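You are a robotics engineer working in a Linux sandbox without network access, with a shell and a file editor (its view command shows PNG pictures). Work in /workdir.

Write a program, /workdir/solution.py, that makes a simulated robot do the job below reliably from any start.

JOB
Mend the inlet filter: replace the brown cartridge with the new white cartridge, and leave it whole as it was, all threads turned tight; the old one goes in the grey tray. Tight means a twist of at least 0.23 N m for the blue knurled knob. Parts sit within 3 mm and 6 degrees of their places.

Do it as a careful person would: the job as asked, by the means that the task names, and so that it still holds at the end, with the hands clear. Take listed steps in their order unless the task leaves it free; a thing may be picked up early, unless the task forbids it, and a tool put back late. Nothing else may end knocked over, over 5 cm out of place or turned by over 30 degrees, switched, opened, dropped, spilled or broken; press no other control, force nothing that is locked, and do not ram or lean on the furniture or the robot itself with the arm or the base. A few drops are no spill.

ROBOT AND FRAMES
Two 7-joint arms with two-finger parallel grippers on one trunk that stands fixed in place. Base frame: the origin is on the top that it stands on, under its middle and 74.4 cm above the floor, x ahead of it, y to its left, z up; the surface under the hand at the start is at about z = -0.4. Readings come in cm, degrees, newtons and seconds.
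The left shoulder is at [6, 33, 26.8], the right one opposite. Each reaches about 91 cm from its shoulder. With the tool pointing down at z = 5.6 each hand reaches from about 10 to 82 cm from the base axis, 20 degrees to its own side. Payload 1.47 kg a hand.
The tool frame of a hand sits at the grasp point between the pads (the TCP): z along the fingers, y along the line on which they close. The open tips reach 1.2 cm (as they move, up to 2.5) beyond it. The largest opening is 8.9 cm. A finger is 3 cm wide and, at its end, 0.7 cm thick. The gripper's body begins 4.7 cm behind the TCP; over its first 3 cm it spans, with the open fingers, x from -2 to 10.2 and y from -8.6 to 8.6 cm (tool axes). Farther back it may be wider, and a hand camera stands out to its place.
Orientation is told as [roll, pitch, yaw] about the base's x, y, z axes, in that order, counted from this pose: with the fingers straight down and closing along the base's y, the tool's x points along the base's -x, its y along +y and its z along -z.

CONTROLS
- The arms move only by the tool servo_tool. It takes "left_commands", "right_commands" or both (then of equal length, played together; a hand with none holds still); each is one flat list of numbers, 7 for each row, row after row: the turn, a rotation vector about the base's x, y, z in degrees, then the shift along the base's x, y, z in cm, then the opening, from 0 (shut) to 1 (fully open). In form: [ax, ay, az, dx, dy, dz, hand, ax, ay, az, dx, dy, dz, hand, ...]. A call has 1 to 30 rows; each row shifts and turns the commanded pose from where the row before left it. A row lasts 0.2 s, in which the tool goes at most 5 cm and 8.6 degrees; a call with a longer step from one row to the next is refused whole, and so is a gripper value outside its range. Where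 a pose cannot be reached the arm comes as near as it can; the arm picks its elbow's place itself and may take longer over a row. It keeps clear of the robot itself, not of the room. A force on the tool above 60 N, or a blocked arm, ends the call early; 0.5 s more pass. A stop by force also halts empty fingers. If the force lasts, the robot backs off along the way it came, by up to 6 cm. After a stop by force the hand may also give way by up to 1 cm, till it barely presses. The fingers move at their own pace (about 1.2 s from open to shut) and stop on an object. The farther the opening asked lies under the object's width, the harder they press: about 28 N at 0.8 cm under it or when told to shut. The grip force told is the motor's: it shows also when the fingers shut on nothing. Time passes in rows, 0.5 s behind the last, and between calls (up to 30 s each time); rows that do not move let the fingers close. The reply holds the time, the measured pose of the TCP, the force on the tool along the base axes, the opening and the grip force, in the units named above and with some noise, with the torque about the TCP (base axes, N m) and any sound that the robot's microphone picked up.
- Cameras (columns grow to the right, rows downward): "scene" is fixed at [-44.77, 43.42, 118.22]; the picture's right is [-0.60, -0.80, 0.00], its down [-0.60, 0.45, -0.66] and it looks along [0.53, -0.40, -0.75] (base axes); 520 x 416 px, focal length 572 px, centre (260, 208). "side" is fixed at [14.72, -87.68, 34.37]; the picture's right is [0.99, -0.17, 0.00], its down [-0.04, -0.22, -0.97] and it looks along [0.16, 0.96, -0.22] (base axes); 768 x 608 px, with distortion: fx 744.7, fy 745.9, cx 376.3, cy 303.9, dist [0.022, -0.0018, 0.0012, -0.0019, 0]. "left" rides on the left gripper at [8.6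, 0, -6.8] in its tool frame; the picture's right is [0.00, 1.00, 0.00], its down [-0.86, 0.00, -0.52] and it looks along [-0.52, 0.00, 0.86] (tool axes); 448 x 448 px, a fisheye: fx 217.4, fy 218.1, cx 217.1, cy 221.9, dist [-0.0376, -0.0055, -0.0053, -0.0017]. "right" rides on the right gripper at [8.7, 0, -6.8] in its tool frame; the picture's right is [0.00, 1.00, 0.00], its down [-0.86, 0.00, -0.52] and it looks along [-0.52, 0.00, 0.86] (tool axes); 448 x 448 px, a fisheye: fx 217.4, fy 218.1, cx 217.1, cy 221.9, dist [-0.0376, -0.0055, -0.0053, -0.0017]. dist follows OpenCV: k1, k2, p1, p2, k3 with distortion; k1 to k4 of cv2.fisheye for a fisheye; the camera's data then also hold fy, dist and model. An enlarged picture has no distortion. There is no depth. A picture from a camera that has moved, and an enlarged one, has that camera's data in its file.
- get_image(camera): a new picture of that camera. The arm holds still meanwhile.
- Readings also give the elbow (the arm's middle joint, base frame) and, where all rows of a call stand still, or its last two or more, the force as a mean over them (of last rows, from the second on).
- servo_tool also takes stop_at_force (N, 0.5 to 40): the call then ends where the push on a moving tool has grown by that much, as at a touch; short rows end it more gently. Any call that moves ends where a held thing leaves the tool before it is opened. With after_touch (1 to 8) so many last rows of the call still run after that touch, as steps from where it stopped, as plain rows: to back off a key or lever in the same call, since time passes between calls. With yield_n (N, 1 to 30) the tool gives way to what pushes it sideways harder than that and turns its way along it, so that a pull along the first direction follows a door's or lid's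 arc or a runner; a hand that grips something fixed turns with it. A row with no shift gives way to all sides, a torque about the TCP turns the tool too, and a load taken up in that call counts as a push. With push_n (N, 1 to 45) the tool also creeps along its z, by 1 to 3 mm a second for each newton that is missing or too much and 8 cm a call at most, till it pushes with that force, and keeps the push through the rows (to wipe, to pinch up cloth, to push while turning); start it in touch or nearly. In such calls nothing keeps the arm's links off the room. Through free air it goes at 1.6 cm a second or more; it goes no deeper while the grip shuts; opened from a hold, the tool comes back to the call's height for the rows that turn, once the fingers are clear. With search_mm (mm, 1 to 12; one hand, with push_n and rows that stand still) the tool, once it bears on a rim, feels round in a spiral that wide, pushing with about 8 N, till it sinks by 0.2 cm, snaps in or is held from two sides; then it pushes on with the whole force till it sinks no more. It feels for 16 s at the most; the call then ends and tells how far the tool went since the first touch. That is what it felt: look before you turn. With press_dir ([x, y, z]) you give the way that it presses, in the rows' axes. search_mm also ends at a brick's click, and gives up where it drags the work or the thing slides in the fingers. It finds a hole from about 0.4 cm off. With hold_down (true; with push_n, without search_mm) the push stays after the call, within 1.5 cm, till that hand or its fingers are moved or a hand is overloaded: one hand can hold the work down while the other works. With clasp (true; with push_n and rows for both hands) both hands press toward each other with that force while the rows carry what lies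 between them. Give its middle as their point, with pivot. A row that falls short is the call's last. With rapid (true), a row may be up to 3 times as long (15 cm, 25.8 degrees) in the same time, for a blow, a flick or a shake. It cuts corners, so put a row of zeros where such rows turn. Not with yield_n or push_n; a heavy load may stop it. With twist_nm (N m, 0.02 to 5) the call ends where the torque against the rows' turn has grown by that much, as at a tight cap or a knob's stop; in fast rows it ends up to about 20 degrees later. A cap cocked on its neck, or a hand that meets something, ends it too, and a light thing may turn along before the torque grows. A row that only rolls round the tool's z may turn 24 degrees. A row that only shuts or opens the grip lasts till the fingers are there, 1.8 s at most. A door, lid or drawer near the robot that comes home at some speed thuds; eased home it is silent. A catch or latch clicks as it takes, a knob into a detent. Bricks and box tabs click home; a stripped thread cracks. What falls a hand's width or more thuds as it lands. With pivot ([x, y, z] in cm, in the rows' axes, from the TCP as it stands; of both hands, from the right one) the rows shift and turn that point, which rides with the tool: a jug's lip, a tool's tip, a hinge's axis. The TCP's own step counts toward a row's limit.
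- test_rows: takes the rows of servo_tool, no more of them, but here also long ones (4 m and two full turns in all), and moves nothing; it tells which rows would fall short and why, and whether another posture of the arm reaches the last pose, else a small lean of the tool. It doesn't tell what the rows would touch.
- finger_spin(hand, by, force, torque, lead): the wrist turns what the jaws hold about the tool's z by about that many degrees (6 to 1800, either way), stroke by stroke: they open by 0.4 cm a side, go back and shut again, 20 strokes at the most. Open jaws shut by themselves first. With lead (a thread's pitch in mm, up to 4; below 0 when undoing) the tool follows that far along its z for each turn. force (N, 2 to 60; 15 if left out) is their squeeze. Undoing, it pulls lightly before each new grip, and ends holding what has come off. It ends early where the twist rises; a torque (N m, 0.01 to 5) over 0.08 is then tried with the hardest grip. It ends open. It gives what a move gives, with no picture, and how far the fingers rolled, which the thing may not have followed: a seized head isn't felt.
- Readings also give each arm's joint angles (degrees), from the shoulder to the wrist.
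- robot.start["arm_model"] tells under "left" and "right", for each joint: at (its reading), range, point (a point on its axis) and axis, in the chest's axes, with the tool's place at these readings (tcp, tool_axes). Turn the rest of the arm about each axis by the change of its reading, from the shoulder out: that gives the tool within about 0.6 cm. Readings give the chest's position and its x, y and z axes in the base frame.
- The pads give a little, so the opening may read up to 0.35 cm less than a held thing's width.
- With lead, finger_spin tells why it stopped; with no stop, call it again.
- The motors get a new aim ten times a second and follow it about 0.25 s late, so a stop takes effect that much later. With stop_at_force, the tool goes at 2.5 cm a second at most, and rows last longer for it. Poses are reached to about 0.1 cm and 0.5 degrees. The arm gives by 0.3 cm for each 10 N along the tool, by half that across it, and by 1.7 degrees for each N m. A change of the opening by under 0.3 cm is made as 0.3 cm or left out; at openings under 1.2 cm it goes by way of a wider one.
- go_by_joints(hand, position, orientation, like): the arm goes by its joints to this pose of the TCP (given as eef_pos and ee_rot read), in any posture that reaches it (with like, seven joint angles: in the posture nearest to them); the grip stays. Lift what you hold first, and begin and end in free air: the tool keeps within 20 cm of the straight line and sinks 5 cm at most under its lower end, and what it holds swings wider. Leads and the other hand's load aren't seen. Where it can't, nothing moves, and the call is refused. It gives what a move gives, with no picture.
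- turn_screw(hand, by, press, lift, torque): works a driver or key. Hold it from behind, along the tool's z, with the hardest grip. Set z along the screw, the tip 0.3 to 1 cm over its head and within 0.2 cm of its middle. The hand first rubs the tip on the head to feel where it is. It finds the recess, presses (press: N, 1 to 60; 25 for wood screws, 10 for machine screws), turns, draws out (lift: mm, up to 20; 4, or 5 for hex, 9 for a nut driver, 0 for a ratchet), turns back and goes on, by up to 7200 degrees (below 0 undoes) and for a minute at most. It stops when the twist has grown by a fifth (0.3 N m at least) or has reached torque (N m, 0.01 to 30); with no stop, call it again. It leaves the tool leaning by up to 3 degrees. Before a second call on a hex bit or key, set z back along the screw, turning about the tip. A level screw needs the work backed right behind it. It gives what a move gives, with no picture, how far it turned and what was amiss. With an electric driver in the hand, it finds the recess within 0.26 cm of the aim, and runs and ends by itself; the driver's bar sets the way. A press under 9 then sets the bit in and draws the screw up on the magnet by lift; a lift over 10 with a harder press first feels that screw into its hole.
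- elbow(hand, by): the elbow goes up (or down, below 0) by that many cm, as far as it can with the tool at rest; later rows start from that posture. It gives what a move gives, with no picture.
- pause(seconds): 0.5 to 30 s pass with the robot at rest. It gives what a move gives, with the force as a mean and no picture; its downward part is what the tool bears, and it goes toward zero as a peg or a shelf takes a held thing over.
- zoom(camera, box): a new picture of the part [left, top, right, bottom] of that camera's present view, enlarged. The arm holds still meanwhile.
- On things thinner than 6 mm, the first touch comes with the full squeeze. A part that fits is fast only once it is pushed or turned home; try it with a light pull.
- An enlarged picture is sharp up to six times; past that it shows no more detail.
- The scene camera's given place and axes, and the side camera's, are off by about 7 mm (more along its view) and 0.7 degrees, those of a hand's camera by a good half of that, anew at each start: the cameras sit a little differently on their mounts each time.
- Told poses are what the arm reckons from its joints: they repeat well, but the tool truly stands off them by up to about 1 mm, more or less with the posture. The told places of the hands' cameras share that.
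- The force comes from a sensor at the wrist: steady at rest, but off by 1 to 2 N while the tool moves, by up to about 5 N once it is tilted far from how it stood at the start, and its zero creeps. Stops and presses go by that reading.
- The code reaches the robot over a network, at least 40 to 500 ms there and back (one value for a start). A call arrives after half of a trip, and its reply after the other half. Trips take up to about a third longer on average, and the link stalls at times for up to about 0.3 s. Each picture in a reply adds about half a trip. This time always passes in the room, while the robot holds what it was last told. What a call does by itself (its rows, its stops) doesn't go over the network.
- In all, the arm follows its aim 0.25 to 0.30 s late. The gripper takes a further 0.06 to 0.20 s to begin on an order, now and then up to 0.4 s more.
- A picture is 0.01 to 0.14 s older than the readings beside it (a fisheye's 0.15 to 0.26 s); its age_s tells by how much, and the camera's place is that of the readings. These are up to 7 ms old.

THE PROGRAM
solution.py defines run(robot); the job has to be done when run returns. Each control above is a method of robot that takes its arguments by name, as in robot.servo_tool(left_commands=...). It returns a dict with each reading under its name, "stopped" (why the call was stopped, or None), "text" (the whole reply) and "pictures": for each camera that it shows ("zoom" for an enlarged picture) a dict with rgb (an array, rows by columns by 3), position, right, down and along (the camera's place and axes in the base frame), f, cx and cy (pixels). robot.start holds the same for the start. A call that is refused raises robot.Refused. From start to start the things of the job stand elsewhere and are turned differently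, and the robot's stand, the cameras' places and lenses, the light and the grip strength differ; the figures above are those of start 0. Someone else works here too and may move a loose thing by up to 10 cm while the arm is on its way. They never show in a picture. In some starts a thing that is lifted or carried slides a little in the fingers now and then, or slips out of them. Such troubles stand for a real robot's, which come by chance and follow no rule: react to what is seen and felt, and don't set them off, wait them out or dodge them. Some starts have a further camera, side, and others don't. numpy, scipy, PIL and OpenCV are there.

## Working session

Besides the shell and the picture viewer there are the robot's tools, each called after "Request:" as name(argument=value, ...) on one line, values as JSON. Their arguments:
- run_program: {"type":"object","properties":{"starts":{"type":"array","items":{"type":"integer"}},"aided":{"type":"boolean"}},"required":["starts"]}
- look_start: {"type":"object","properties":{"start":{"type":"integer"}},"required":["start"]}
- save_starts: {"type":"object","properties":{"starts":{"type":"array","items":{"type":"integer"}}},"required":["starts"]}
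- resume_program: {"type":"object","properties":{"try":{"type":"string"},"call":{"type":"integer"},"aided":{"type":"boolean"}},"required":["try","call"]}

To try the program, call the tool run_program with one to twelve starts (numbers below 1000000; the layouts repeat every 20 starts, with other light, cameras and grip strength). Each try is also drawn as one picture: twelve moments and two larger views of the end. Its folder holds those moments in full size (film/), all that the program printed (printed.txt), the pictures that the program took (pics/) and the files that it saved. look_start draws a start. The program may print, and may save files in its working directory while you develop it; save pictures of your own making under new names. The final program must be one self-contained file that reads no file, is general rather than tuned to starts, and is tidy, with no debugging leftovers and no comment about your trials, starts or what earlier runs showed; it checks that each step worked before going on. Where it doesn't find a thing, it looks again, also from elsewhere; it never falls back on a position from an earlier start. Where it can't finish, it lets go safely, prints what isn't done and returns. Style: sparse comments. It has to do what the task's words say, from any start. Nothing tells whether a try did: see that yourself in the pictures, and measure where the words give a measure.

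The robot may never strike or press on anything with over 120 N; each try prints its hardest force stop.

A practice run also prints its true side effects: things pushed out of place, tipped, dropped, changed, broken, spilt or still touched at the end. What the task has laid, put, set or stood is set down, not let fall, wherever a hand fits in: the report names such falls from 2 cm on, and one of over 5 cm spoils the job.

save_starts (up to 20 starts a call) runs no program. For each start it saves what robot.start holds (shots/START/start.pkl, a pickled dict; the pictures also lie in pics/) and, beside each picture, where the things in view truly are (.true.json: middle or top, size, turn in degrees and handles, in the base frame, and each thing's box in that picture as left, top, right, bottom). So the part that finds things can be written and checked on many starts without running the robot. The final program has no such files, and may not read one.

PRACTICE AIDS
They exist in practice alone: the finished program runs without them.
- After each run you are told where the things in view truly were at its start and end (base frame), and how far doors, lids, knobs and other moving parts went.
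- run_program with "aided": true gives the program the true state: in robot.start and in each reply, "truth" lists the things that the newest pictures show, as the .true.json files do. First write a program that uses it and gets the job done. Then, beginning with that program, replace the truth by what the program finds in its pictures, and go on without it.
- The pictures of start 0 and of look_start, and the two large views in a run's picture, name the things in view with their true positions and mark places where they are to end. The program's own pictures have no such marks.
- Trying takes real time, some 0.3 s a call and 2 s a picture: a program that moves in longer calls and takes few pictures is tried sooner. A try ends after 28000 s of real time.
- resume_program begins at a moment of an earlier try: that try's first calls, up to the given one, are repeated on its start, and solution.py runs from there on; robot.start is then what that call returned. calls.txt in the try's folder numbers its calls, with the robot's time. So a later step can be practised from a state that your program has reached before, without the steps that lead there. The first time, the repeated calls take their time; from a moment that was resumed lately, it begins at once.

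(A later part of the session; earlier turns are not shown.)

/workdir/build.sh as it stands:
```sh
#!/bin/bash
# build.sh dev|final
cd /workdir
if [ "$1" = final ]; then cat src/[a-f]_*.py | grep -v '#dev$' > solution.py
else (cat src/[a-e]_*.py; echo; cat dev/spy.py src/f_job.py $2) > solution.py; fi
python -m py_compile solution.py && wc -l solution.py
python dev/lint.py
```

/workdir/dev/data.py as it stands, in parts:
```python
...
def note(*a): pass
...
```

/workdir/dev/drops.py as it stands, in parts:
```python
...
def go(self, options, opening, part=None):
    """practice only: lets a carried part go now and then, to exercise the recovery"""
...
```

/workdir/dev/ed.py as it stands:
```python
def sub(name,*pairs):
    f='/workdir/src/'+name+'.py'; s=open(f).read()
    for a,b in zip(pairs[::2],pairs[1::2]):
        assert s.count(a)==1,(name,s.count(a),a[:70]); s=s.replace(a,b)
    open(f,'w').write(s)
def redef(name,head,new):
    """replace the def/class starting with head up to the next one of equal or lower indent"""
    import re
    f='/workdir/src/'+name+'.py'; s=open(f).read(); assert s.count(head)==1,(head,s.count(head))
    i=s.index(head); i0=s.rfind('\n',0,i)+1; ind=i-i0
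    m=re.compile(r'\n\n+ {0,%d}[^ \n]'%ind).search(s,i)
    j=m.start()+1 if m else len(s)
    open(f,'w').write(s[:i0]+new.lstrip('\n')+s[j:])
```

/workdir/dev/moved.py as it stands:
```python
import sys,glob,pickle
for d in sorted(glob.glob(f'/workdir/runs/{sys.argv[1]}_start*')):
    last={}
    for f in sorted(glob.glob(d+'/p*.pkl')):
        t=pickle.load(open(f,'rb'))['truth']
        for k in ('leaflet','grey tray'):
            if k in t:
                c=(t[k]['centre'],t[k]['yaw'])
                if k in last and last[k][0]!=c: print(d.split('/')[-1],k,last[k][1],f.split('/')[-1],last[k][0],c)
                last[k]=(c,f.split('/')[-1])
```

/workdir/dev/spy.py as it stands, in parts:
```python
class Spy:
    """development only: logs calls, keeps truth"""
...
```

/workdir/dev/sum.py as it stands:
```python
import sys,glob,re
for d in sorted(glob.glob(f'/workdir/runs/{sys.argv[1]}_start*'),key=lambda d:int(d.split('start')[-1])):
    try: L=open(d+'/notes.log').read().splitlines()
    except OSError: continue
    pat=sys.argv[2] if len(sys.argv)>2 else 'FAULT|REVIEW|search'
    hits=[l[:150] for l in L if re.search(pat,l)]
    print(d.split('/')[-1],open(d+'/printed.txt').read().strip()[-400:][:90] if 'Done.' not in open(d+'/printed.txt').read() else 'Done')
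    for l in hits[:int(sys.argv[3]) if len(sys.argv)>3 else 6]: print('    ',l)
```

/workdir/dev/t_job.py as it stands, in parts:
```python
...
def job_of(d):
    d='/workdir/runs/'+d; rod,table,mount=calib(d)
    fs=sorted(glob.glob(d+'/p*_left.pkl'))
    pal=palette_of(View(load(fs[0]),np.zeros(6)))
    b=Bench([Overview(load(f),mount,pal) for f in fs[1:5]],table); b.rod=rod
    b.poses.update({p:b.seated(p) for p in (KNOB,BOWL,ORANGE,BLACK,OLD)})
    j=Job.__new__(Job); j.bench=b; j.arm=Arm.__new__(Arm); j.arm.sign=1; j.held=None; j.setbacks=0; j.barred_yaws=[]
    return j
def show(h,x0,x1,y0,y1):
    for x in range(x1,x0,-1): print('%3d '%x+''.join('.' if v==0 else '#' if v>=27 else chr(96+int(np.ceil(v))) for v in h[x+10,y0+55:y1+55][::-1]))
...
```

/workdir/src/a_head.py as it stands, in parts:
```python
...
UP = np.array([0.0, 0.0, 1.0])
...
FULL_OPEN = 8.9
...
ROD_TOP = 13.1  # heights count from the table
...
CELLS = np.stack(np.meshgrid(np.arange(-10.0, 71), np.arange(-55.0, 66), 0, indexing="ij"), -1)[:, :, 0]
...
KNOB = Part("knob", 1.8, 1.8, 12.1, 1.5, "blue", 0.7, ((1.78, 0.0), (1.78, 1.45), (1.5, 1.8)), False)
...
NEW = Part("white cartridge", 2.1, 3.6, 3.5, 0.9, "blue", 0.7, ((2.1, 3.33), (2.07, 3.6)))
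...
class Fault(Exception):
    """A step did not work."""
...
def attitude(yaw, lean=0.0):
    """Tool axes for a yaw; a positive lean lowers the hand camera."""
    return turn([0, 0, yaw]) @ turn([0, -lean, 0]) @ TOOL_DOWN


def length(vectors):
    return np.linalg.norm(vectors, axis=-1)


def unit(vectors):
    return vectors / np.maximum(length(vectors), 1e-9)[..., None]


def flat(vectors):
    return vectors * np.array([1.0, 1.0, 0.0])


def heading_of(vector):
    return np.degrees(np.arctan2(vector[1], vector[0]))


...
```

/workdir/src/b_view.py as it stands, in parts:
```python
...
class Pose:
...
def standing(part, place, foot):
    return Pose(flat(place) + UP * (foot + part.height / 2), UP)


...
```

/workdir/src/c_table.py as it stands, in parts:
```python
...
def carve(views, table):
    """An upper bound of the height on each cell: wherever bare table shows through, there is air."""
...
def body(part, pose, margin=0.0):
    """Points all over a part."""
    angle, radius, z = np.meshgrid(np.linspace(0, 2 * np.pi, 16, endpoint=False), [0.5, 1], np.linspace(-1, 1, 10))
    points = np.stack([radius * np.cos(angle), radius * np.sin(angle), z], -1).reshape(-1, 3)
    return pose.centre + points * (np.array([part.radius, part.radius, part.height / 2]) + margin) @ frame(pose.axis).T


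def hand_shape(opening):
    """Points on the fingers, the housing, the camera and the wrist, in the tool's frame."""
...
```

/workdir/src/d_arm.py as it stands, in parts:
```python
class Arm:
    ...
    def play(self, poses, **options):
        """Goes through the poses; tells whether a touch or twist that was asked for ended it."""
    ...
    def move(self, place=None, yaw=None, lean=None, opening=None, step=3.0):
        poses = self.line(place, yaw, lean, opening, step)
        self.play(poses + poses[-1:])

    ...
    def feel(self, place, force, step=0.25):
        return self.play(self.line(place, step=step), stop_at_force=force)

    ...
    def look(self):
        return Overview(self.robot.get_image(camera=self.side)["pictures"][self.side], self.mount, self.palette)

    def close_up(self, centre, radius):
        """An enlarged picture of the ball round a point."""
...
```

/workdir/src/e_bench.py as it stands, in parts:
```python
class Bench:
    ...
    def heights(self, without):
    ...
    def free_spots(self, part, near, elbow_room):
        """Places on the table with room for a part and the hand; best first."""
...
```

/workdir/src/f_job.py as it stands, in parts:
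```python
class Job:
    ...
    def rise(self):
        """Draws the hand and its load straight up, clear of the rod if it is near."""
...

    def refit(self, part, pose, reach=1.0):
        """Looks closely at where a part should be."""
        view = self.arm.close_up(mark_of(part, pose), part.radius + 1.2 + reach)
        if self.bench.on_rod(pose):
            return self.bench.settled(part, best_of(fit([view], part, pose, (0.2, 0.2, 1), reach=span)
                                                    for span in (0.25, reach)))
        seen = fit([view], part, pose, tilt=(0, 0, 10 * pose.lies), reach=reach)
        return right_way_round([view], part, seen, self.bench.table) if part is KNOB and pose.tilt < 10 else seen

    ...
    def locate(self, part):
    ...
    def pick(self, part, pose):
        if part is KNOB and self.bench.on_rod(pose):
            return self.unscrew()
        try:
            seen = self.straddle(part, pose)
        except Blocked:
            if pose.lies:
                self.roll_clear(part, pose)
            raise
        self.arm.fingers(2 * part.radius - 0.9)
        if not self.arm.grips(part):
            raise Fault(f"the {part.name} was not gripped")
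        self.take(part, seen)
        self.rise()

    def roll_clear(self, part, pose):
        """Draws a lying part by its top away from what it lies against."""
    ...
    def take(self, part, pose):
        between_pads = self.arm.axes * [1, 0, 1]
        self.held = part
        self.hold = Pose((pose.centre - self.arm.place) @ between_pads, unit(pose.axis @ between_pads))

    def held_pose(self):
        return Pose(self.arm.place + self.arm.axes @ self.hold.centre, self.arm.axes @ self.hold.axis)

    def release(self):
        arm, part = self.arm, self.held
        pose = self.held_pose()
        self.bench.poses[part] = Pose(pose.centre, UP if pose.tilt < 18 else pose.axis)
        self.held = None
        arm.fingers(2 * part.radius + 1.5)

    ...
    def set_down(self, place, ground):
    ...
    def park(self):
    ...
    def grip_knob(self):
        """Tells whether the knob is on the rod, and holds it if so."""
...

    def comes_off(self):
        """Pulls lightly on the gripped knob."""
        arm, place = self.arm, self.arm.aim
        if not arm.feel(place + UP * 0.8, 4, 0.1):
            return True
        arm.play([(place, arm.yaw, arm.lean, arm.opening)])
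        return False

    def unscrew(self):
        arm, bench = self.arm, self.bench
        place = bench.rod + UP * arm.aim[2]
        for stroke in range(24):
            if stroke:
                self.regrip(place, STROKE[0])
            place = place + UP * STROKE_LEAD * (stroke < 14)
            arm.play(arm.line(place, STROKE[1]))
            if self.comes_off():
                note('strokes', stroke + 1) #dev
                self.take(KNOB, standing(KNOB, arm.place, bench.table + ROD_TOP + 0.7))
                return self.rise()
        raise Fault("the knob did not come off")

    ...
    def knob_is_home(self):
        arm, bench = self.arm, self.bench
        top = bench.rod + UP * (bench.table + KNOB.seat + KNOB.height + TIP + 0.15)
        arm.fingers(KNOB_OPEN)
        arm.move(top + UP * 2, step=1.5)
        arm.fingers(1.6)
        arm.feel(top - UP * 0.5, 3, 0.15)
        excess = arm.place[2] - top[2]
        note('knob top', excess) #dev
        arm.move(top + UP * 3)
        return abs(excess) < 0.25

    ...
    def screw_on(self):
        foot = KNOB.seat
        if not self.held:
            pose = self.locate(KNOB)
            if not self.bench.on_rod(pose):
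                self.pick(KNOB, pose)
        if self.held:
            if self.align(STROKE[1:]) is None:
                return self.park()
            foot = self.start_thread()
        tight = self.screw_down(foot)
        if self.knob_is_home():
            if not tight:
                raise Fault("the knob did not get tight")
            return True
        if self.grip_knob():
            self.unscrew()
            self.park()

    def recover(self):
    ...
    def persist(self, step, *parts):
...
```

```bash
cd /workdir/dev && python - <<'E'
from ed import *
sub('f_job','''        pose = self.held_pose()
        self.bench.poses[part] = Pose(''','''        pose = self.held_pose()
        if part.reversible and pose.tilt > 90:
            pose.axis = -pose.axis
        self.bench.poses[part] = Pose(''',
'''            if pose.lies:
                self.roll_clear(part, pose)
            raise
''','''            if pose.lies and self.setbacks % 2:
                self.roll_clear(part, pose)
            else:
                self.look_back(pose.centre)
            raise
''',
'''    def refit(self''','''    def look_back(self, point):
        """Looks at a point from above the tall thing next to it, which shows how much air there is between."""
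        bench = self.bench
        tall = CELLS[(bench.fixed > 20) & (length(flat(CELLS - point)) < 16)]
        if len(tall):
            way = unit(flat(tall.mean(0) - point))
            self.go([(flat(point) + shift * way + UP * 38, heading_of(way) + swing, 0.0, 0.0, abs(swing) - shift)
                     for shift in (26, 21, 16) for swing in (0, 30, -30)], FULL_OPEN)
            bench.fixed = np.minimum(bench.fixed, carve([self.arm.look()], bench.table))

    def refit(self''')
E
cd ..; ./build.sh dev dev/drops.py; grep -h 'knob top' runs/02*/notes.log | awk '{print $4}' | sort -n | tr '\n' ' '; echo; grep -h ' foot ' runs/02*/notes.log | awk '{printf "%.1f\n",$3}' | sort -n | uniq -c | tr '\n' ' '; python dev/sum.py 028 'FAULT|DROP' 12 | tail -22
```

```text
1355 solution.py
-0.03 -0.01 0.01 0.01 0.02 0.02 0.02 0.02 0.02 0.03 0.03 0.03 0.03 0.03 0.04 0.04 0.04 0.05 0.05 0.05 0.06 0.06 0.06 0.07 0.27 
      3 -0.1      37 -0.0      57 0.0       6 0.1       1 1.9       8 2.0       1 2.1       1 2.4       1 4.3       2 4.4       1 8.0      184 FAULT take_off ['bowl'] there is no clear way 
     194 FAULT take_off ['bowl'] there is no clear way 
028_start206 Done
     85 DROP rod rise knob
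     86 FAULT take_off ['knob'] let go 
     111 DROP bowl False -40.0 [14.    8.   -0.17]
     112 FAULT take_off ['bowl'] let go 
     143 FAULT take_off ['bowl'] the fingers met something 
     220 DROP rod rise black ring
     221 FAULT take_off ['black ring'] let go 
     260 DROP brown cartridge True 0.0 [22.91  9.6  -0.17]
     261 FAULT clear_rod [] let go 
     285 FAULT clear_rod [] there is no clear way 
     326 FAULT clear_rod [] stopped in row 6 (left hand): the arm was blocked (forearm on something outside); the commanded pose is now the measured one 
     410 FAULT put_on ['white cartridge'] there is no clear way 
028_start219 Done
     88 DROP knob False -65.0 [31.   15.   -1.01]
     89 FAULT take_off ['knob'] let go 
     179 DROP brown cartridge False -60.0 [37.   13.   -1.01]
     180 FAULT clear_rod [] let go 
     252 FAULT put_on ['white cartridge'] the white cartridge was not gripped 
     272 FAULT put_on ['white cartridge'] there is no clear way 
```

```bash
cd /workdir; sed -n '/^26[01] /,/^3[6-9][0-9] /p' runs/028_start206/notes.log | grep -v -E 'hint| 0\.[0-3][0-9]? \(' | cut -c1-150; grep -E '^(28[2-5]|32[3-8]) ' runs/028_start206/calls.log | cut -c1-200; sed -n '/^23[0-9] /,/^29[0-9] /p' runs/028_start219/notes.log | grep -v hint | cut -c1-130;  grep -E '^(24[7-9]|25[0-2]) ' runs/028_start219/calls.log | cut -c1-170
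```

```text
260 DROP brown cartridge True 0.0 [22.91  9.6  -0.17]
261 FAULT clear_rod [] let go 
281 sighting brown cartridge [45.76  8.98  0.92] 61.21 0.46 ([15.3, -12.5, 2.0], 90)
285 FAULT clear_rod [] there is no clear way 
310 sighting brown cartridge [ 15.32 -12.45   1.93] 90.0 0.9 ([15.3, -12.5, 2.0], 90)
313 hover brown cartridge -57.97 28.0 [-0.04 -0.01  0.  ] 1.0
322 held brown cartridge [-0.04  0.01 -0.06] 1.93 0.93 [-0.61 -0.02  1.6 ] 0.94 ([15.9, -7.0, 6.6], 180) 
326 FAULT clear_rod [] stopped in row 6 (left hand): the arm was blocked (forearm on something outside); the commanded pose is now the measured one 
332 held brown cartridge [-0.01 -0.04 -0.03] 1.7 0.94 [-0.61 -0.07  1.62] 0.93 ([16.1, -8.0, 6.5], 180) 
334 down brown cartridge [15.42 -7.04  2.93] 120.0 -61.9 0.11
343 sighting brown cartridge [16.05 -7.88  1.63] 0.0 1.0 ([16.1, -8.0, 1.7], 180)
346 hover brown cartridge 180.0 0.0 [ 0.05 -0.03  0.  ] 1.0
353 REVIEW bowl [31.27 -1.91  4.48] [30.73  3.09  4.48] 1.0 ([30.7, 3.0, 4.5], 0)
358 down brown cartridge [ 27.01 -20.     5.28] 180.0 0.0 0.02
363 sighting brown cartridge [ 27.09 -20.     2.03] 0.0 1.0 ([27.1, -20.0, 2.1], 180)
282 servo_tool 10 t 456.6 [38.2, 10.17, 40.86] [0.1, 0.1, 0.0] F [0.3, 0.4, -0.4] T [-0.08, 0.06, 0.01] w 8.88 0.0 E [ 5. 35. 56.] J7 -144.0  
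283 go_by_joints left [34, 16, 40] [0, 0, 60] [30, -25, 0, 115, 0, 90, -90] t 458.5 [33.97, 16.0, 39.99] [-0.2, 0.0, 59.9] F [0.1, 0.4, -0.3] T [-0.07, 0.04, 0.02] w 8.88 0.1 E [-2. 37. 55.] J7 -89.0 
284 servo_tool 2 t 459.6 [33.97, 16.02, 40.99] [0.3, 0.1, 60.0] F [-0.1, 0.3, -0.3] T [-0.05, 0.0, 0.01] w 8.88 0.1 E [-1. 37. 55.] J7 -89.0  
285 go_by_joints left [34, 16, 40] [0, 0, 60] [30, -25, 0, 115, 0, 90, -90] t 460.4 [33.97, 15.99, 40.0] [-0.1, -0.1, 59.9] F [-0.3, 0.6, -0.4] T [-0.1, -0.04, 0.01] w 8.88 0.0 E [-2. 37. 55.] J7 -89.
323 test_rows {'left_commands': 6} every row is in reach
324 servo_tool 4 t 510.1 [15.61, -7.0, 7.98] [-0.6, 61.9, 104.5] F [0.4, -1.5, -0.6] T [0.05, 0.04, 0.01] w 4.16 27.1 E [27. 18. 42.] J7 -38.8  
325 servo_tool 8 3 t 512.4 [15.64, -6.94, 3.91] [-0.6, 61.9, 104.5] F [0.4, -1.6, -0.9] T [0.02, 0.02, 0.02] w 4.16 27.8 E [28. 15. 37.] J7 -41.2  
326 servo_tool 10 3 t 514.0 [15.15, -7.02, 3.6] [0.2, 62.0, 104.5] F [0.6, -1.7, -0.3] T [0.1, 0.06, -0.01] w 4.16 27.5 E [28. 15. 36.] J7 -41.3 stopped in row 6 (left hand): the arm was blocked (fore
327 pause 0.5 t 515.1 [15.15, -7.01, 3.6] [0.2, 62.0, 104.4] F [0.5, -1.7, -0.3] T [0.1, 0.06, -0.01] w 4.16 27.2 E [28. 15. 36.] J7 -41.3  {'the left forearm leant on something, up to 15 N': '', 'har
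328 servo_tool 9 15 t 517.5 [15.2, -6.97, 7.83] [0.1, 62.0, 104.5] F [0.4, -1.5, -0.7] T [0.03, 0.03, 0.0] w 4.16 27.7 E [27. 17. 41.] J7 -38.8  {'the left forearm leant on something, up to 13 N': '',
237 down brown cartridge [ 23.46 -26.12   3.  ] 165.0 0.0 0.01
242 sighting brown cartridge [ 22.91 -26.21   1.2 ] 179.7 1.0 ([23.0, -26.1, 1.2], 0)
242 STEP put on the white cartridge
246 sighting white cartridge [23.26 -8.97  0.79] 0.0 1.0 ([23.4, -8.9, 0.8], 0)
249 hover white cartridge 90.0 0.0 [0.17 0.03 0.  ] 1.0
252 FAULT put_on ['white cartridge'] the white cartridge was not gripped 
258 REVIEW white cartridge [23.26 -8.97  0.79] [ 16.7  -14.81   0.79] 1.0 ([16.7, -14.6, 0.8], 0)
259 sighting white cartridge [ 16.52 -14.81   0.79] 0.0 1.0 ([16.7, -14.6, 0.8], 0)
262 hover white cartridge 120.0 0.0 [0.22 0.19 0.  ] 1.0
272 FAULT put_on ['white cartridge'] there is no clear way 
276 held white cartridge [-0.04 -0.04 -0.01] 0.72 1.0 [-0.08 -0.06  3.34] 1.0 ([23.1, 6.0, 15.9], 0) 
283 foot -0.01 [0.3 0.2 0.8]
288 sighting white cartridge [23.07  6.01  4.29] 0.0 0.89 ([23.0, 6.0, 4.3], 0)
288 STEP put on the black ring
292 sighting black ring [14.79 -6.    0.19] 0.0 0.97 ([15.0, -6.0, 0.2], 0)
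247 test_rows {'left_commands': 11} every row is in reach
248 servo_tool 9 t 404.4 [23.31, -8.98, 8.6] [0.2, 0.1, 89.6] F [-0.4, -0.2, -0.1] T [0.02, -0.06, 0.0] w 5.96 0.1 E [ 7. 22. 55.] J7 -30.6  
249 zoom {'camera': 'left', 'box': [158, 183, 262, 287]} 
250 servo_tool 2 t 405.6 [23.41, -9.0, 7.41] [-0.2, -0.2, 90.1] F [0.0, -0.1, 0.0] T [0.0, -0.01, 0.0] w 5.96 0.1 E [ 7. 22. 54.] J7 -30.8  
251 servo_tool 9 5 t 407.9 [23.42, -9.02, 4.09] [-0.2, -0.2, 90.1] F [-0.3, -0.4, 0.0] T [0.05, -0.05, 0.0] w 5.96 0.1 E [ 7. 19. 53.] J7 -34.1  
252 servo_tool 3 t 409.8 [23.42, -9.02, 4.08] [-0.2, -0.2, 90.1] F [-0.3, -0.3, -0.1] T [0.05, -0.04, 0.01] w 3.29 0.1 E [ 7. 19. 53.] J7 -34.1  
```

```bash
cd /workdir; sed -n '/^451 DROP/,/^574 /p' runs/027_start201/notes.log | cut -c1-100 | head -50; grep -E '^(4[6-9][0-9]|50[0-9]) .* 0.12 t' runs/027_start201/calls.log | cut -c1-175
```

```text
451 DROP rod start_thread knob
452 FAULT screw_on [] let go 
502 twist 147.0 [0.03 0.02 0.02] -12.0
506 twist 144.0 [0.02 0.01 0.01] -15.0
510 twist 141.0 [0.05 0.04 0.04] -18.0
514 twist 138.0 [0.05 0.03 0.03] -22.0
518 twist 135.0 [0.05 0.03 0.02] -24.0
522 twist 132.0 [0.06 0.04 0.05] -27.0
526 twist 129.0 [0.1  0.09 0.08] -31.0
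530 twist 126.0 [0.13 0.1  0.11] -34.0
534 twist 123.0 [0.17 0.15 0.15] -37.0
538 twist 120.0 [0.19 0.18 0.17] -39.0
542 twist 117.0 [0.24 0.23 0.23] -42.0
546 twist 114.0 [0.27 0.26 0.24] -45.0
550 twist 111.0 [0.29 0.27 0.26] -48.0
554 twist 108.0 [0.3  0.27 0.27] -51.0
558 twist 105.0 [0.29 0.28 0.25] -54.0
562 twist 102.0 [0.3  0.3  0.29] -57.0
566 twist 99.0 [0.32 0.28 0.28] -60.0
570 twist 96.0 [0.33 0.27 0.28] -64.0
570 tight after 8 96.0
574 knob top 0.27
463 servo_tool 30 0.12 t 692.9 [19.25, 5.85, 14.43] [0.1, -0.4, 99.9] F [-2.3, 2.7, 0.3] T [0.18, -0.68, 0.0] w 3.51 25.7 E [24. 47. 46.] J7 23.8  
464 servo_tool 30 0.12 t 699.5 [19.31, 5.79, 14.38] [-0.1, -0.3, 10.0] F [2.5, -3.2, 0.1] T [0.45, -0.47, 0.0] w 3.51 25.1 E [30. 47. 38.] J7 -56.9  
467 servo_tool 30 0.12 t 712.8 [19.25, 5.77, 14.35] [0.0, 0.1, 99.6] F [1.3, -3.6, 0.1] T [-0.1, -0.05, 0.05] w 3.51 25.3 E [24. 48. 46.] J7 23.6  
468 servo_tool 30 0.12 t 719.4 [19.23, 5.78, 14.33] [0.0, -0.1, 9.7] F [-1.5, -0.6, -0.1] T [-0.06, -0.33, 0.0] w 3.51 25.0 E [30. 47. 38.] J7 -57.0  
471 servo_tool 30 0.12 t 731.5 [19.26, 5.8, 14.28] [0.2, 0.1, 99.9] F [-0.3, 0.3, 0.2] T [-0.03, -0.05, 0.03] w 3.51 25.4 E [24. 48. 46.] J7 23.9  
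472 servo_tool 30 0.12 t 738.1 [19.27, 5.78, 14.23] [0.1, 0.0, 9.9] F [1.2, -3.4, 0.2] T [-0.11, -0.07, 0.04] w 3.51 25.2 E [30. 47. 38.] J7 -56.9  
475 servo_tool 30 0.12 t 751.1 [19.24, 5.82, 14.24] [0.1, 0.0, 99.9] F [0.2, -1.2, 0.2] T [-0.06, -0.07, 0.02] w 3.51 24.9 E [24. 48. 46.] J7 24.0  
476 servo_tool 30 0.12 t 757.8 [19.31, 5.77, 14.2] [0.1, -0.2, 10.0] F [2.9, -1.5, -1.2] T [-0.01, -0.09, 0.04] w 3.51 24.6 E [30. 47. 38.] J7 -56.6  
479 servo_tool 30 0.12 t 771.0 [19.23, 5.82, 14.26] [0.4, -0.3, 100.2] F [-0.4, 0.2, 0.1] T [-0.05, -0.1, 0.04] w 3.51 25.2 E [24. 47. 46.] J7 24.4  
480 servo_tool 30 0.12 t 778.4 [19.25, 5.77, 14.22] [0.4, -0.3, 10.2] F [-0.2, -0.2, 0.1] T [-0.03, -0.07, 0.03] w 3.51 25.2 E [30. 47. 38.] J7 -56.6  
483 servo_tool 30 0.12 t 791.3 [19.23, 5.76, 14.16] [0.0, 0.0, 100.2] F [-2.6, -2.6, -0.2] T [0.2, -0.51, 0.02] w 3.51 25.6 E [24. 47. 46.] J7 24.6  
484 servo_tool 30 0.12 t 798.7 [19.23, 5.76, 14.14] [-0.1, -0.2, 10.3] F [0.4, -1.8, -6.1] T [-0.1, -0.09, 0.01] w 3.51 25.0 E [30. 47. 38.] J7 -56.4  
487 servo_tool 30 0.12 t 811.7 [19.26, 5.78, 14.25] [0.3, 0.1, 99.8] F [-0.3, 0.7, -0.2] T [-0.07, -0.05, 0.04] w 3.51 25.3 E [24. 48. 46.] J7 23.7  
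488 servo_tool 30 0.12 t 819.1 [19.24, 5.75, 14.23] [0.3, 0.0, 9.9] F [-0.1, -0.6, 0.1] T [-0.11, -0.07, 0.02] w 3.51 25.6 E [30. 47. 38.] J7 -56.9  
491 servo_tool 30 0.12 t 832.1 [19.24, 5.73, 14.11] [0.1, -0.1, 99.5] F [2.5, 1.3, 0.3] T [-0.06, -0.15, 0.02] w 3.51 25.9 E [24. 47. 46.] J7 23.6  
492 servo_tool 30 0.12 t 839.5 [19.22, 5.79, 14.06] [0.2, 0.2, 9.5] F [-2.3, -3.0, -0.2] T [-0.08, -0.06, 0.03] w 3.51 25.0 E [30. 47. 38.] J7 -57.4  
495 servo_tool 30 0.12 t 852.7 [19.26, 5.8, 14.05] [0.2, 0.1, 99.5] F [-6.5, -4.0, -0.1] T [0.67, -2.31, -0.32] w 3.51 25.7 E [24. 47. 46.] J7 23.4  
496 servo_tool 30 0.12 t 854.0 [19.25, 5.79, 14.05] [-0.2, -0.1, 93.6] F [5.2, 1.8, -0.3] T [-0.22, 0.35, 0.11] w 3.51 25.9 E [24. 47. 46.] J7 18.7 stopped in row 3 (left hand
```

```bash
cd /workdir/dev && python - <<'E'
from ed import *
redef('f_job','def comes_off','''
    def lift_knob(self):
        """Pulls lightly on the gripped knob, and takes it off if it is loose; tells whether it was."""
        arm, place = self.arm, self.arm.aim
        if arm.feel(place + UP * 0.8, 4, 0.1):
            arm.play([(place, arm.yaw, arm.lean, arm.opening)])
            return False
        self.take(KNOB, standing(KNOB, arm.place, self.bench.table + ROD_TOP + 0.7))
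        self.rise()
        return True
''')
sub('f_job','''            if self.comes_off():
                note('strokes', stroke + 1) #dev
                self.take(KNOB, standing(KNOB, arm.place, bench.table + ROD_TOP + 0.7))
                return self.rise()
''','''            if self.lift_knob():
                note('strokes', stroke + 1) #dev
                return
''',
'''                self.pick(KNOB, pose)
        if self.held:''','''                self.pick(KNOB, pose)
            elif self.lift_knob():
                return self.park()  # it may lie cocked, and the table squares it
        if self.held:''',
'''        return abs(excess) < 0.25''','''        return -0.3 < excess < min(0.17 + 0.03 * self.setbacks, 0.3)''',
'''        if self.knob_is_home():
            if not tight:
                raise Fault("the knob did not get tight")
            return True
        if self.grip_knob():
            self.unscrew()
            self.park()
''','''        if not self.knob_is_home():
            if self.setbacks < 6 and self.grip_knob():
                self.unscrew()
                self.park()
            raise Fault("the knob did not run down to the cap")
        if not tight:
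            raise Fault("the knob did not get tight")
        return True
''')
E
cd ..; ./build.sh dev dev/drops.py
```

```text
1359 solution.py
```

Request:
run_program(starts=[200,201,202], aided=true)

```text
start 200: the program ran to its end; ended at 448 s after 361 calls; force stops 0; side effects: none; picture: runs/029_start200/film.png
truly, at the start (base frame, cm): white cartridge middle [13.1, -2.1, 1.4], turned -14.0 degrees; black carbon ring middle [20.9, 8.9, 7.9], turned -83.0 degrees; orange softener ring middle [20.9, 8.9, 9.9], turned -83.0 degrees; clear filter bowl middle [20.9, 8.9, 7.0], turned -83.0 degrees; blue knurled knob middle [20.9, 8.9, 12.6], turned 143.0 degrees; brown cartridge middle [20.9, 8.9, 4.9], turned -83.0 degrees; scrap top [26.7, -22.6, 0.0], turned -83.0 degrees; leaflet middle [55.5, 21.9, 12.8], turned -76.0 degrees; grey tray middle [26.7, -22.6, 1.1], turned -83.0 degrees
truly, at the end (base frame, cm): white cartridge middle [47.8, 7.3, 1.6], turned 14.0 degrees; black carbon ring middle [23.9, 23.1, 0.8], turned -54.0 degrees; orange softener ring middle [27.0, -5.1, 0.4], turned -38.0 degrees; clear filter bowl middle [31.1, 14.0, 4.2], turned -83.0 degrees; blue knurled knob middle [31.0, 2.9, 0.5], turned -136.0 degrees; brown cartridge middle [27.0, -23.1, 1.8], turned -83.0 degrees; scrap top [26.7, -22.6, 0.0], turned -83.0 degrees; grey tray middle [26.7, -22.6, 1.1], turned -83.0 degrees; leaflet middle [55.5, 21.9, 12.8], turned -76.0 degrees
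Stopped, as there is no clear way. Not done: put on the white cartridge; put on the black ring; put on the orange ring; put on the bowl; screw the knob tight; have the brown cartridge in the tray.

start 201: the program ran to its end; ended at 1234 s after 1237 calls; force stops 0; side effects: wf old was dropped, not set down; picture: runs/029_start201/film.png
truly, at the start (base frame, cm): white cartridge middle [7.3, -7.4, 1.3], turned -131.0 degrees; black carbon ring middle [19.2, 5.8, 7.8], turned -84.0 degrees; orange softener ring middle [19.2, 5.8, 9.8], turned -84.0 degrees; clear filter bowl middle [19.2, 5.8, 6.9], turned -84.0 degrees; blue knurled knob middle [19.2, 5.8, 12.5], turned -84.0 degrees; brown cartridge middle [19.2, 5.8, 4.8], turned -84.0 degrees; scrap top [31.5, -17.0, -0.1], turned 159.0 degrees; leaflet middle [58.2, -1.3, 12.8], turned -84.0 degrees; grey tray middle [31.5, -17.0, 1.0], turned 159.0 degrees
truly, at the end (base frame, cm): white cartridge middle [19.2, 5.7, 4.8], turned -15.0 degrees; black carbon ring middle [19.3, 5.7, 7.8], turned -85.0 degrees; orange softener ring middle [19.2, 5.8, 9.8], turned -91.0 degrees; clear filter bowl middle [19.2, 5.8, 6.9], turned -84.0 degrees; blue knurled knob middle [19.2, 5.8, 12.5], turned 129.0 degrees; brown cartridge middle [1.6, -19.8, 1.6], turned -167.0 degrees; scrap top [31.5, -17.0, -0.1], turned 159.0 degrees; grey tray middle [31.5, -17.0, 1.0], turned 159.0 degrees; leaflet middle [58.2, -1.3, 12.8], turned -84.0 degrees
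The knob took a twist of 0.42 N m, 0.72 at the peak.
Stopped, as there is no clear way. Not done: have the brown cartridge in the tray.

start 202: the program ran to its end; ended at 380 s after 747 calls; force stops 0; side effects: none; picture: runs/029_start202/film.png
truly, at the start (base frame, cm): white cartridge middle [13.5, -2.9, 1.3], turned 114.0 degrees; black carbon ring middle [15.5, 14.6, 7.8], turned -87.0 degrees; orange softener ring middle [15.5, 14.6, 9.9], turned -87.0 degrees; clear filter bowl middle [15.5, 14.6, 7.0], turned -87.0 degrees; blue knurled knob middle [15.5, 14.6, 12.8], turned -149.0 degrees; brown cartridge middle [15.5, 14.6, 4.8], turned -87.0 degrees; scrap top [19.4, -17.3, -0.1], turned -87.0 degrees; leaflet middle [41.0, 24.6, 12.8], turned -106.0 degrees; grey tray middle [19.4, -17.3, 1.0], turned -87.0 degrees
truly, at the end (base frame, cm): white cartridge middle [13.5, -2.9, 1.3], turned 114.0 degrees; black carbon ring middle [15.5, 14.6, 7.8], turned -87.0 degrees; orange softener ring middle [15.5, 14.6, 9.9], turned -87.0 degrees; clear filter bowl middle [16.8, 29.4, 2.4], turned -37.0 degrees; blue knurled knob middle [22.0, 0.9, 0.4], turned -70.0 degrees; brown cartridge middle [15.5, 14.6, 4.8], turned -87.0 degrees; scrap top [19.4, -17.3, -0.1], turned -87.0 degrees; leaflet middle [41.0, 24.6, 12.8], turned -106.0 degrees; grey tray middle [19.4, -17.3, 1.0], turned -87.0 degrees
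Stopped, as there is no clear way. Not done: take off the bowl; take off the orange ring; take off the black ring; take out the brown cartridge; put on the white cartridge; put on the black ring; put on the orange ring; put on the bowl; screw the knob tight; have the brown cartridge in the tray.
```

```bash
cd /workdir; for s in 200 201 202; do echo == $s; grep -E 'FAULT|DROP|hover|sighting' runs/029_start$s/notes.log | grep -v -E ' 0\.[0-3][0-9]? \(' | tail -19 | head -8| cut -c1-130; grep 'test_rows' runs/029_start$s/calls.log | tail -300| grep -o '(row [0-9]*: [^;]*' | sed 's/(row [0-9]*: //' | cut -c1-40 | sort | uniq -c | sort -rn | head -3; done; sed -n '/^12[0-9] /,$p' runs/029_start202/calls.log | grep -v -E 'zoom|test_rows' | head -14 | cut -c1-150
```

```text
== 200
135 sighting orange ring [26.97 -5.08  0.35] 0.0 1.0 ([27.0, -5.1, 0.4], 0)
139 sighting black ring [20.92  8.93  7.8 ] 0.0 0.86 ([20.9, 8.9, 7.9], 0)
142 hover black ring 45.0 0.0 [0. 0. 0.] 0.9
157 sighting black ring [23.9  23.04  0.7 ] 0.0 0.99 ([23.9, 23.1, 0.8], 0)
161 sighting brown cartridge [20.92  8.93  4.8 ] 0.0 0.93 ([20.9, 8.9, 4.9], 0)
164 hover brown cartridge 90.0 0.0 [0. 0. 0.] 0.88
181 sighting brown cartridge [ 27.03 -23.09   1.7 ] 0.0 1.0 ([27.0, -23.1, 1.8], 0)
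185 sighting white cartridge [13.12 -2.12  1.3 ] 0.0 1.0 ([13.1, -2.1, 1.4], 0)
== 201
855 hover knob 90.0 0.0 [ 0.01 -0.    0.  ] 0.97
863 DROP rod start_thread knob
864 FAULT screw_on [] let go 
950 sighting brown cartridge [63.66 28.66  1.25] 0.0 0.4 ([1.6, -19.8, 1.6], 90)
989 FAULT discard [] there is no clear way 
997 sighting brown cartridge [0.53 2.46 5.71] 69.11 0.47 ([1.6, -19.8, 1.6], 90)
1001 FAULT discard [] there is no clear way 
1044 FAULT discard [] there is no clear way 
    111 the arm would meet the robot's body
     55 the arm would meet the other arm
      9 the arm would meet the oth
== 202
94 DROP bowl False -40.0 [23.   24.   -0.58]
95 FAULT take_off ['bowl'] let go 
175 sighting bowl [16.8  29.45  2.27] 90.0 0.8 ([16.8, 29.4, 2.4], 90)
237 FAULT take_off ['bowl'] there is no clear way 
246 sighting bowl [16.77 29.33  2.27] 90.0 0.51 ([16.8, 29.4, 2.4], 90)
305 FAULT take_off ['bowl'] there is no clear way 
320 sighting bowl [16.93 29.19  2.27] 90.0 0.4 ([16.8, 29.4, 2.4], 90)
349 sighting bowl [16.83 29.54  2.27] 90.0 0.82 ([16.8, 29.4, 2.4], 90)
     88 the arm would meet the robot's body
     20 the arm would meet the 
     16 the arm
125 servo_tool 17 t 212.8 [30.26, 12.44, 21.37] [-0.3, 0.2, 45.0] F [-0.1, 0.7, 0.2] T [-0.11, -0.01, -0.01] w 8.87 0.1 E [13. 51. 49.] J7 -63.4  
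126 get_image {'camera': 'left'} 
146 servo_tool 29 t 221.4 [16.66, 26.46, 15.69] [-0.4, 0.0, 180.0] F [0.0, 0.4, 0.1] T [-0.07, 0.02, -0.01] w 8.87 0.1 E [-15.  53.  32.] J7 41.4  
149 servo_tool 9 t 224.4 [15.9, 24.53, 15.65] [-0.4, 0.2, 139.9] F [0.1, 0.3, 0.4] T [-0.04, 0.03, -0.01] w 8.87 0.0 E [-14.  54.  33.] J7 4.5  
174 servo_tool 4 t 227.5 [15.94, 24.5, 15.72] [-0.4, 0.1, 140.0] F [0.1, 0.4, 0.3] T [-0.06, 0.02, -0.02] w 8.87 0.1 E [-14.  53.  33.] J7 4.4  
230 servo_tool 10 t 234.7 [15.9, 24.58, 40.98] [-0.4, 0.2, 139.9] F [0.0, 0.4, 0.4] T [-0.06, 0.01, -0.02] w 8.87 0.1 E [-10.  50.  45.] J7 4.4  
231 go_by_joints left [34, 16, 40] [0, 0, 60] [30, -25, 0, 115, 0, 90, -90] t 237.3 [34.03, 16.02, 39.95] [0.1, 0.1, 59.8] F [0.1, 0.3, 0.4] T [-0.05,
236 servo_tool 2 t 238.7 [34.0, 16.05, 41.04] [0.1, 0.1, 59.9] F [-0.1, 0.5, 0.3] T [-0.08, -0.01, -0.02] w 8.87 0.1 E [-1. 37. 55.] J7 -88.9  
237 go_by_joints left [34, 16, 40] [0, 0, 60] [30, -25, 0, 115, 0, 90, -90] t 239.5 [34.0, 16.01, 39.98] [0.1, 0.1, 59.9] F [0.0, 0.5, 0.3] T [-0.08, 
238 pause 0.5 t 240.6 [34.0, 16.01, 39.99] [0.1, 0.1, 59.9] F [0.1, 0.6, 0.4] T [-0.08, 0.02, -0.01] w 8.87 0.0 E [-1. 37. 55.] J7 -88.9  
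239 servo_tool 3 t 241.8 [34.0, 16.01, 39.98] [0.1, 0.1, 59.9] F [0.1, 0.6, 0.3] T [-0.09, 0.01, -0.01] w 8.87 0.0 E [-1. 37. 55.] J7 -88.9  
244 servo_tool 14 t 245.5 [17.04, 29.3, 21.44] [0.1, -0.4, 134.5] F [-0.1, 0.3, 0.3] T [-0.05, -0.01, -0.01] w 8.87 0.0 E [-23.  37.  34.] J7 -35.1  
245 get_image {'camera': 'left'} 
301 servo_tool 8 t 251.6 [17.01, 29.26, 41.07] [-0.1, -0.1, 134.4] F [0.0, 0.1, 0.7] T [-0.01, 0.01, -0.02] w 8.87 0.0 E [-18.  36.  44.] J7 -35.8  
```

```bash
cd /workdir; sed -n '/DROP white/,$p' runs/029_start200/notes.log | grep -E 'FAULT|hint|DROP' | head -16 | cut -c1-110; sed -n '/^185 /,$p' runs/029_start200/notes.log | head -5 | cut -c1-130; cd dev; python - <<'E'
from t_job import *
j=job_of('029_start200'); show(j.bench.heights(None),42,54,-12,24)
E
```

```text
194 DROP white cartridge True 0.0 [25.17  8.01 -0.5 ]
195 FAULT put_on ['white cartridge'] let go 
209 hint white cartridge [48.12  7.55  0.91] 89.87 1.0
211 hint white cartridge [50.53 51.61  1.21] 71.14 0.35
213 FAULT put_on ['white cartridge'] there is no clear way 
227 hint white cartridge [48.25  7.67  0.93] 89.88 1.0
229 FAULT put_on ['white cartridge'] there is no clear way 
243 hint white cartridge [48.18  7.61  0.78] 89.91 1.0
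245 hint white cartridge [48.15  7.57  0.88] 89.84 1.0
247 hint white cartridge [48.79  4.27  1.24] 66.13 1.0
249 hint white cartridge [49.95 45.8   1.45] 28.85 0.31
251 FAULT put_on ['white cartridge'] there is no clear way 
269 hint white cartridge [22.72 11.12  2.42] 40.18 0.3
271 hint white cartridge [21.79  1.17  2.46] 82.91 0.46
273 hint white cartridge [19.7   6.86  2.33] 75.95 0.45
279 hint white cartridge [19.8   7.02  1.95] 69.5 0.46
185 sighting white cartridge [13.12 -2.12  1.3 ] 0.0 1.0 ([13.1, -2.1, 1.4], 0)
188 hover white cartridge 90.0 0.0 [ 0.02 -0.04  0.  ] 1.0
194 DROP white cartridge True 0.0 [25.17  8.01 -0.5 ]
195 FAULT put_on ['white cartridge'] let go 
201 sighting white cartridge [24.95  8.02 15.84] 0.0 0.05 ([47.8, 7.3, 1.6], 90)
 54 ###################spmif............
 53 ##################urokhe............
 52 ##################tqnkhd............
 51 ##############zwtpnkg...............
 50 ##########zwtqnkg...................
 49 #zzz###xurnkie......................
 48 xxxxuqolhf..........................
 47 uspligc.............................
 46 jg..................................
 45 ....................................
 44 ....................................
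 43 ....................................
```

```bash
cd /workdir/dev && python - <<'E'
from ed import *
redef('f_job','def circle','''
    def circle(self, point, radius):
        """Close-ups of a point from three sides."""
        self.look_back(point)
        views = []
        for heading in (200, 100, 0):
            options = [(point + attitude(yaw) @ [back, aside, -rise], yaw, 0.0, 0.0,
                        abs((yaw - heading + 180) % 360 - 180) / 8 + rise / 2 + abs(back - 3) + abs(aside))
                       for yaw, back, aside, rise in product(range(0, 360, 20), (3, -3, 8), (0, 6, -6), (9, 14))]
            self.go([option for option in options if length(option[0] - self.arm.aim) > 3], FULL_OPEN)
            views.append(self.arm.close_up(point, radius))
        return views
''')
E
cat > roll.py <<'E'


_gauge = Job.gauge
def gauge(self):
    """practice only: lays the white cartridge on its side and rolls it to the leaflet or the tray"""
    _gauge(self)
    arm, bench = self.arm, self.bench
    pose = self.locate(NEW)
    ways = Job.ways_to_grip
    Job.ways_to_grip = lambda s, part, p: [w for w in ways(s, part, p) if w[2] == 28]
    self.pick(NEW, pose)
    Job.ways_to_grip = ways
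    self.park()
    Job.ways_to_grip = lambda s, part, p: [w for w in ways(s, part, p) if w[2] == 0]
    self.pick(NEW, self.locate(NEW))
    Job.ways_to_grip = ways
    spot = bench.free_spots(NEW, bench.rod + [12, 0, 0], 9)[0]
    tall = CELLS[(bench.fixed > 8) & (CELLS[..., 0] > 25)]
    goal = tall[np.argsort(length(flat(tall - spot)))[:30]].mean(0)
    way = unit(flat(goal - spot))
    drop = -(np.vstack([hand_shape(5), body(NEW, self.hold)]) @ attitude(0).T)[:, 2].min()
    place = self.go([(spot + UP * drop, heading_of(way) + s, 0.0, 5, 0) for s in (90, -90)], 5.7, NEW)[0]
    self.set_down(place, bench.table)
    note('DROP roll', spot, way)
    self.go([(spot - 4.5 * way + UP * 4.5, heading_of(way) + s, 0.0, 5, 0) for s in (0, 90, -90)], 1.4)
    arm.move(arm.aim - UP * 5)
    arm.move(arm.aim + way * 5, step=2.5)
    return True
Job.gauge = gauge
def run(robot):
    robot = Spy(robot); job = Job(robot)
    try:
        job.persist(job.prepare); job.persist(job.survey); job.gauge()
        job.persist(job.take_off, NEW)
        print('Done.')
    except Exception:
        import traceback; note('CRASH', traceback.format_exc()); print('CRASH')
E
cd ..; ./build.sh dev dev/roll.py
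```

```text
1351 solution.py
```

Request:
run_program(starts=[200,206,219], aided=true)

```text
start 200: the program ran to its end; ended at 161 s after 104 calls; force stops 0; side effects: none; picture: runs/030_start200/film.png
truly, at the start (base frame, cm): white cartridge middle [13.1, -2.1, 1.4], turned -14.0 degrees; black carbon ring middle [20.9, 8.9, 7.9], turned -83.0 degrees; orange softener ring middle [20.9, 8.9, 9.9], turned -83.0 degrees; clear filter bowl middle [20.9, 8.9, 7.0], turned -83.0 degrees; blue knurled knob middle [20.9, 8.9, 12.6], turned 143.0 degrees; brown cartridge middle [20.9, 8.9, 4.9], turned -83.0 degrees; scrap top [26.7, -22.6, 0.0], turned -83.0 degrees; leaflet middle [55.5, 21.9, 12.8], turned -76.0 degrees; grey tray middle [26.7, -22.6, 1.1], turned -83.0 degrees
truly, at the end (base frame, cm): white cartridge middle [35.1, 1.0, 1.4], turned 16.0 degrees; black carbon ring middle [20.9, 8.9, 7.9], turned -83.0 degrees; orange softener ring middle [20.9, 8.9, 9.9], turned -83.0 degrees; clear filter bowl middle [20.8, 9.0, 7.0], turned -84.0 degrees; blue knurled knob middle [20.9, 8.9, 12.6], turned 143.0 degrees; brown cartridge middle [20.9, 8.9, 4.9], turned -83.0 degrees; scrap top [26.7, -22.6, 0.0], turned -83.0 degrees; leaflet middle [55.5, 21.9, 12.8], turned -76.0 degrees; grey tray middle [26.7, -22.6, 1.1], turned -83.0 degrees
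Done.

start 206: the program ran to its end; ended at 258 s after 184 calls; force stops 0; side effects: none; picture: runs/030_start206/film.png
truly, at the start (base frame, cm): white cartridge middle [11.1, 16.8, 1.7], turned -143.0 degrees; black carbon ring middle [23.8, 12.1, 8.2], turned -89.0 degrees; orange softener ring middle [23.8, 12.1, 10.2], turned -89.0 degrees; clear filter bowl middle [23.8, 12.1, 7.3], turned -89.0 degrees; blue knurled knob middle [23.8, 12.1, 12.9], turned -89.0 degrees; brown cartridge middle [23.8, 12.1, 5.2], turned -89.0 degrees; scrap top [26.3, -19.9, 0.3], turned -89.0 degrees; leaflet middle [53.9, 8.9, 13.1], turned -75.0 degrees; grey tray middle [26.3, -19.9, 1.4], turned -89.0 degrees
truly, at the end (base frame, cm): white cartridge middle [41.1, 13.7, 1.9], turned 15.0 degrees; black carbon ring middle [23.8, 12.1, 8.2], turned -89.0 degrees; orange softener ring middle [23.8, 12.1, 10.2], turned -89.0 degrees; clear filter bowl middle [23.8, 12.1, 7.3], turned -89.0 degrees; blue knurled knob middle [23.8, 12.1, 12.9], turned -89.0 degrees; brown cartridge middle [23.8, 12.1, 5.2], turned -89.0 degrees; scrap top [26.3, -19.9, 0.3], turned -89.0 degrees; leaflet middle [53.9, 8.9, 13.1], turned -75.0 degrees
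CRASH

start 219: the program ran to its end; ended at 254 s after 192 calls; force stops 1, the hardest at 60 N; side effects: wf knob is still touched; picture: runs/030_start219/film.png
truly, at the start (base frame, cm): white cartridge middle [23.4, -8.9, 0.8], turned -163.0 degrees; black carbon ring middle [23.1, 6.0, 7.3], turned -95.0 degrees; orange softener ring middle [23.1, 6.0, 9.4], turned -95.0 degrees; clear filter bowl middle [23.1, 6.0, 6.5], turned -95.0 degrees; blue knurled knob middle [23.1, 6.0, 12.0], turned -95.0 degrees; brown cartridge middle [23.1, 6.0, 4.3], turned -95.0 degrees; scrap top [22.5, -26.0, -0.6], turned -95.0 degrees; leaflet middle [48.1, -6.2, 12.3], turned -114.0 degrees; grey tray middle [22.5, -26.0, 0.5], turned -95.0 degrees
truly, at the end (base frame, cm): white cartridge middle [36.6, 5.4, 1.1], turned 158.0 degrees; black carbon ring middle [23.1, 6.0, 7.3], turned -95.0 degrees; orange softener ring middle [23.1, 6.0, 9.4], turned -95.0 degrees; clear filter bowl middle [23.1, 6.0, 6.5], turned -95.0 degrees; blue knurled knob middle [23.1, 6.0, 12.0], turned -95.0 degrees; brown cartridge middle [23.1, 6.0, 4.3], turned -95.0 degrees; scrap top [22.5, -26.0, -0.6], turned -95.0 degrees; leaflet middle [47.4, -2.5, 12.3], turned -113.0 degrees; grey tray middle [22.5, -26.0, 0.5], turned -95.0 degrees
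CRASH
```

```bash
cd /workdir; for s in 200 206 219; do echo == $s; grep -E 'FAULT|DROP|hover|sighting|down|^[A-Za-z.]*(Fault|Blocked|Error)' runs/030_start$s/notes.log | grep -v -E ' 0\.[0-3][0-9]? \(' | sed -n '4,17p' | cut -c1-120; done;  grep -E 'limit|blocked|leant' runs/030_start219/calls.log | head -3 | cut -c1-260; python dev/moved.py 030
```

```text
== 200
51 sighting white cartridge [34.77  1.11  1.6 ] 89.78 1.0 ([34.9, 1.1, 1.6], 90)
54 hover white cartridge 89.8 0.0 [ 0.08 -0.08  0.  ] 1.0
62 down white cartridge [33.    9.    3.09] 104.23 0.0 -0.01
63 DROP roll [33.    9.   -0.51] [0.97 0.25 0.  ]
86 sighting white cartridge [36.79 11.5   1.59] 90.0 0.98 ([36.8, 11.5, 1.7], 90)
89 hover white cartridge 123.76 28.0 [ 0.03 -0.05  0.  ] 1.0
99 down white cartridge [35.    2.13  2.09] 90.0 -62.1 0.11
104 sighting white cartridge [34.99  0.98  1.29] 0.0 1.0 ([35.1, 1.0, 1.4], 180)
== 206
47 sighting white cartridge [30.94 -2.97  1.91] 89.9 1.0 ([31.0, -3.0, 2.0], 90)
50 hover white cartridge 165.4 0.0 [ 0.06 -0.    0.  ] 0.9
58 down white cartridge [36.   12.    3.41] 104.8 0.0 0.0
59 DROP roll [36.   12.   -0.19] [0.97 0.26 0.  ]
90 sighting white cartridge [41.13 13.71  1.91] 90.0 0.88 ([41.1, 13.7, 1.9], 90)
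96 FAULT take_off ['white cartridge'] there is no clear way 
102 sighting white cartridge [41.07 13.68  1.91] 90.0 1.0 ([41.1, 13.7, 1.9], 90)
106 FAULT take_off ['white cartridge'] there is no clear way 
112 sighting white cartridge [41.07 13.67  1.91] 90.0 1.0 ([41.1, 13.7, 1.9], 90)
118 FAULT take_off ['white cartridge'] there is no clear way 
124 sighting white cartridge [41.07 13.68  1.91] 90.0 1.0 ([41.1, 13.7, 1.9], 90)
128 FAULT take_off ['white cartridge'] there is no clear way 
134 sighting white cartridge [41.08 13.69  1.91] 90.0 1.0 ([41.1, 13.7, 1.9], 90)
140 FAULT take_off ['white cartridge'] there is no clear way 
== 219
47 sighting white cartridge [34.18 18.03  1.09] 89.9 1.0 ([34.3, 18.1, 1.1], 90)
50 hover white cartridge 89.81 0.0 [0.14 0.07 0.  ] 0.91
58 down white cartridge [35.    6.    2.51] 64.99 0.0 0.04
59 DROP roll [35.    6.   -1.01] [ 0.91 -0.42  0.  ]
68 sighting white cartridge [22.74  6.21 10.26] 7.45 0.5 ([39.2, 4.4, 1.1], 90)
87 sighting white cartridge [39.19  4.33  1.09] 90.0 1.0 ([39.2, 4.4, 1.1], 90)
94 FAULT take_off ['white cartridge'] there is no clear way 
100 sighting white cartridge [39.03  4.49  1.09] 90.0 0.97 ([39.2, 4.4, 1.1], 90)
104 FAULT take_off ['white cartridge'] there is no clear way 
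110 sighting white cartridge [39.    4.46  1.09] 90.0 0.94 ([39.2, 4.4, 1.1], 90)
117 FAULT take_off ['white cartridge'] there is no clear way 
121 FAULT take_off ['white cartridge'] stopped in row 16 (left hand): the force on the tool passed its limit at 60 N (th
132 sighting white cartridge [21.71  4.65 13.66] 1.98 1.0 ([36.6, 5.4, 1.1], 90)
135 hover white cartridge 15.0 0.0 [-1.07  0.51  0.  ] 0.59
121 servo_tool 30 t 180.2 [49.58, -1.14, 25.64] [-2.5, 0.4, 65.3] F [-1.6, 0.9, 0.9] T [0.04, -0.06, 0.02] w 8.93 0.1 E [15. 25. 54.] J7 -77.6 stopped in row 16 (left hand): the force on the tool passed its limit at 60 {'stops so far': '1, the hardest at 60 N'
030_start219 leaflet p077_left.pkl p081_zoom.pkl ([48.1, -6.2, 12.3], -114.0) ([48.2, -6.2, 12.3], -114.0)
030_start219 leaflet p117_left.pkl p126_left.pkl ([48.2, -6.2, 12.3], -114.0) ([47.4, -2.5, 12.3], -113.0)
```

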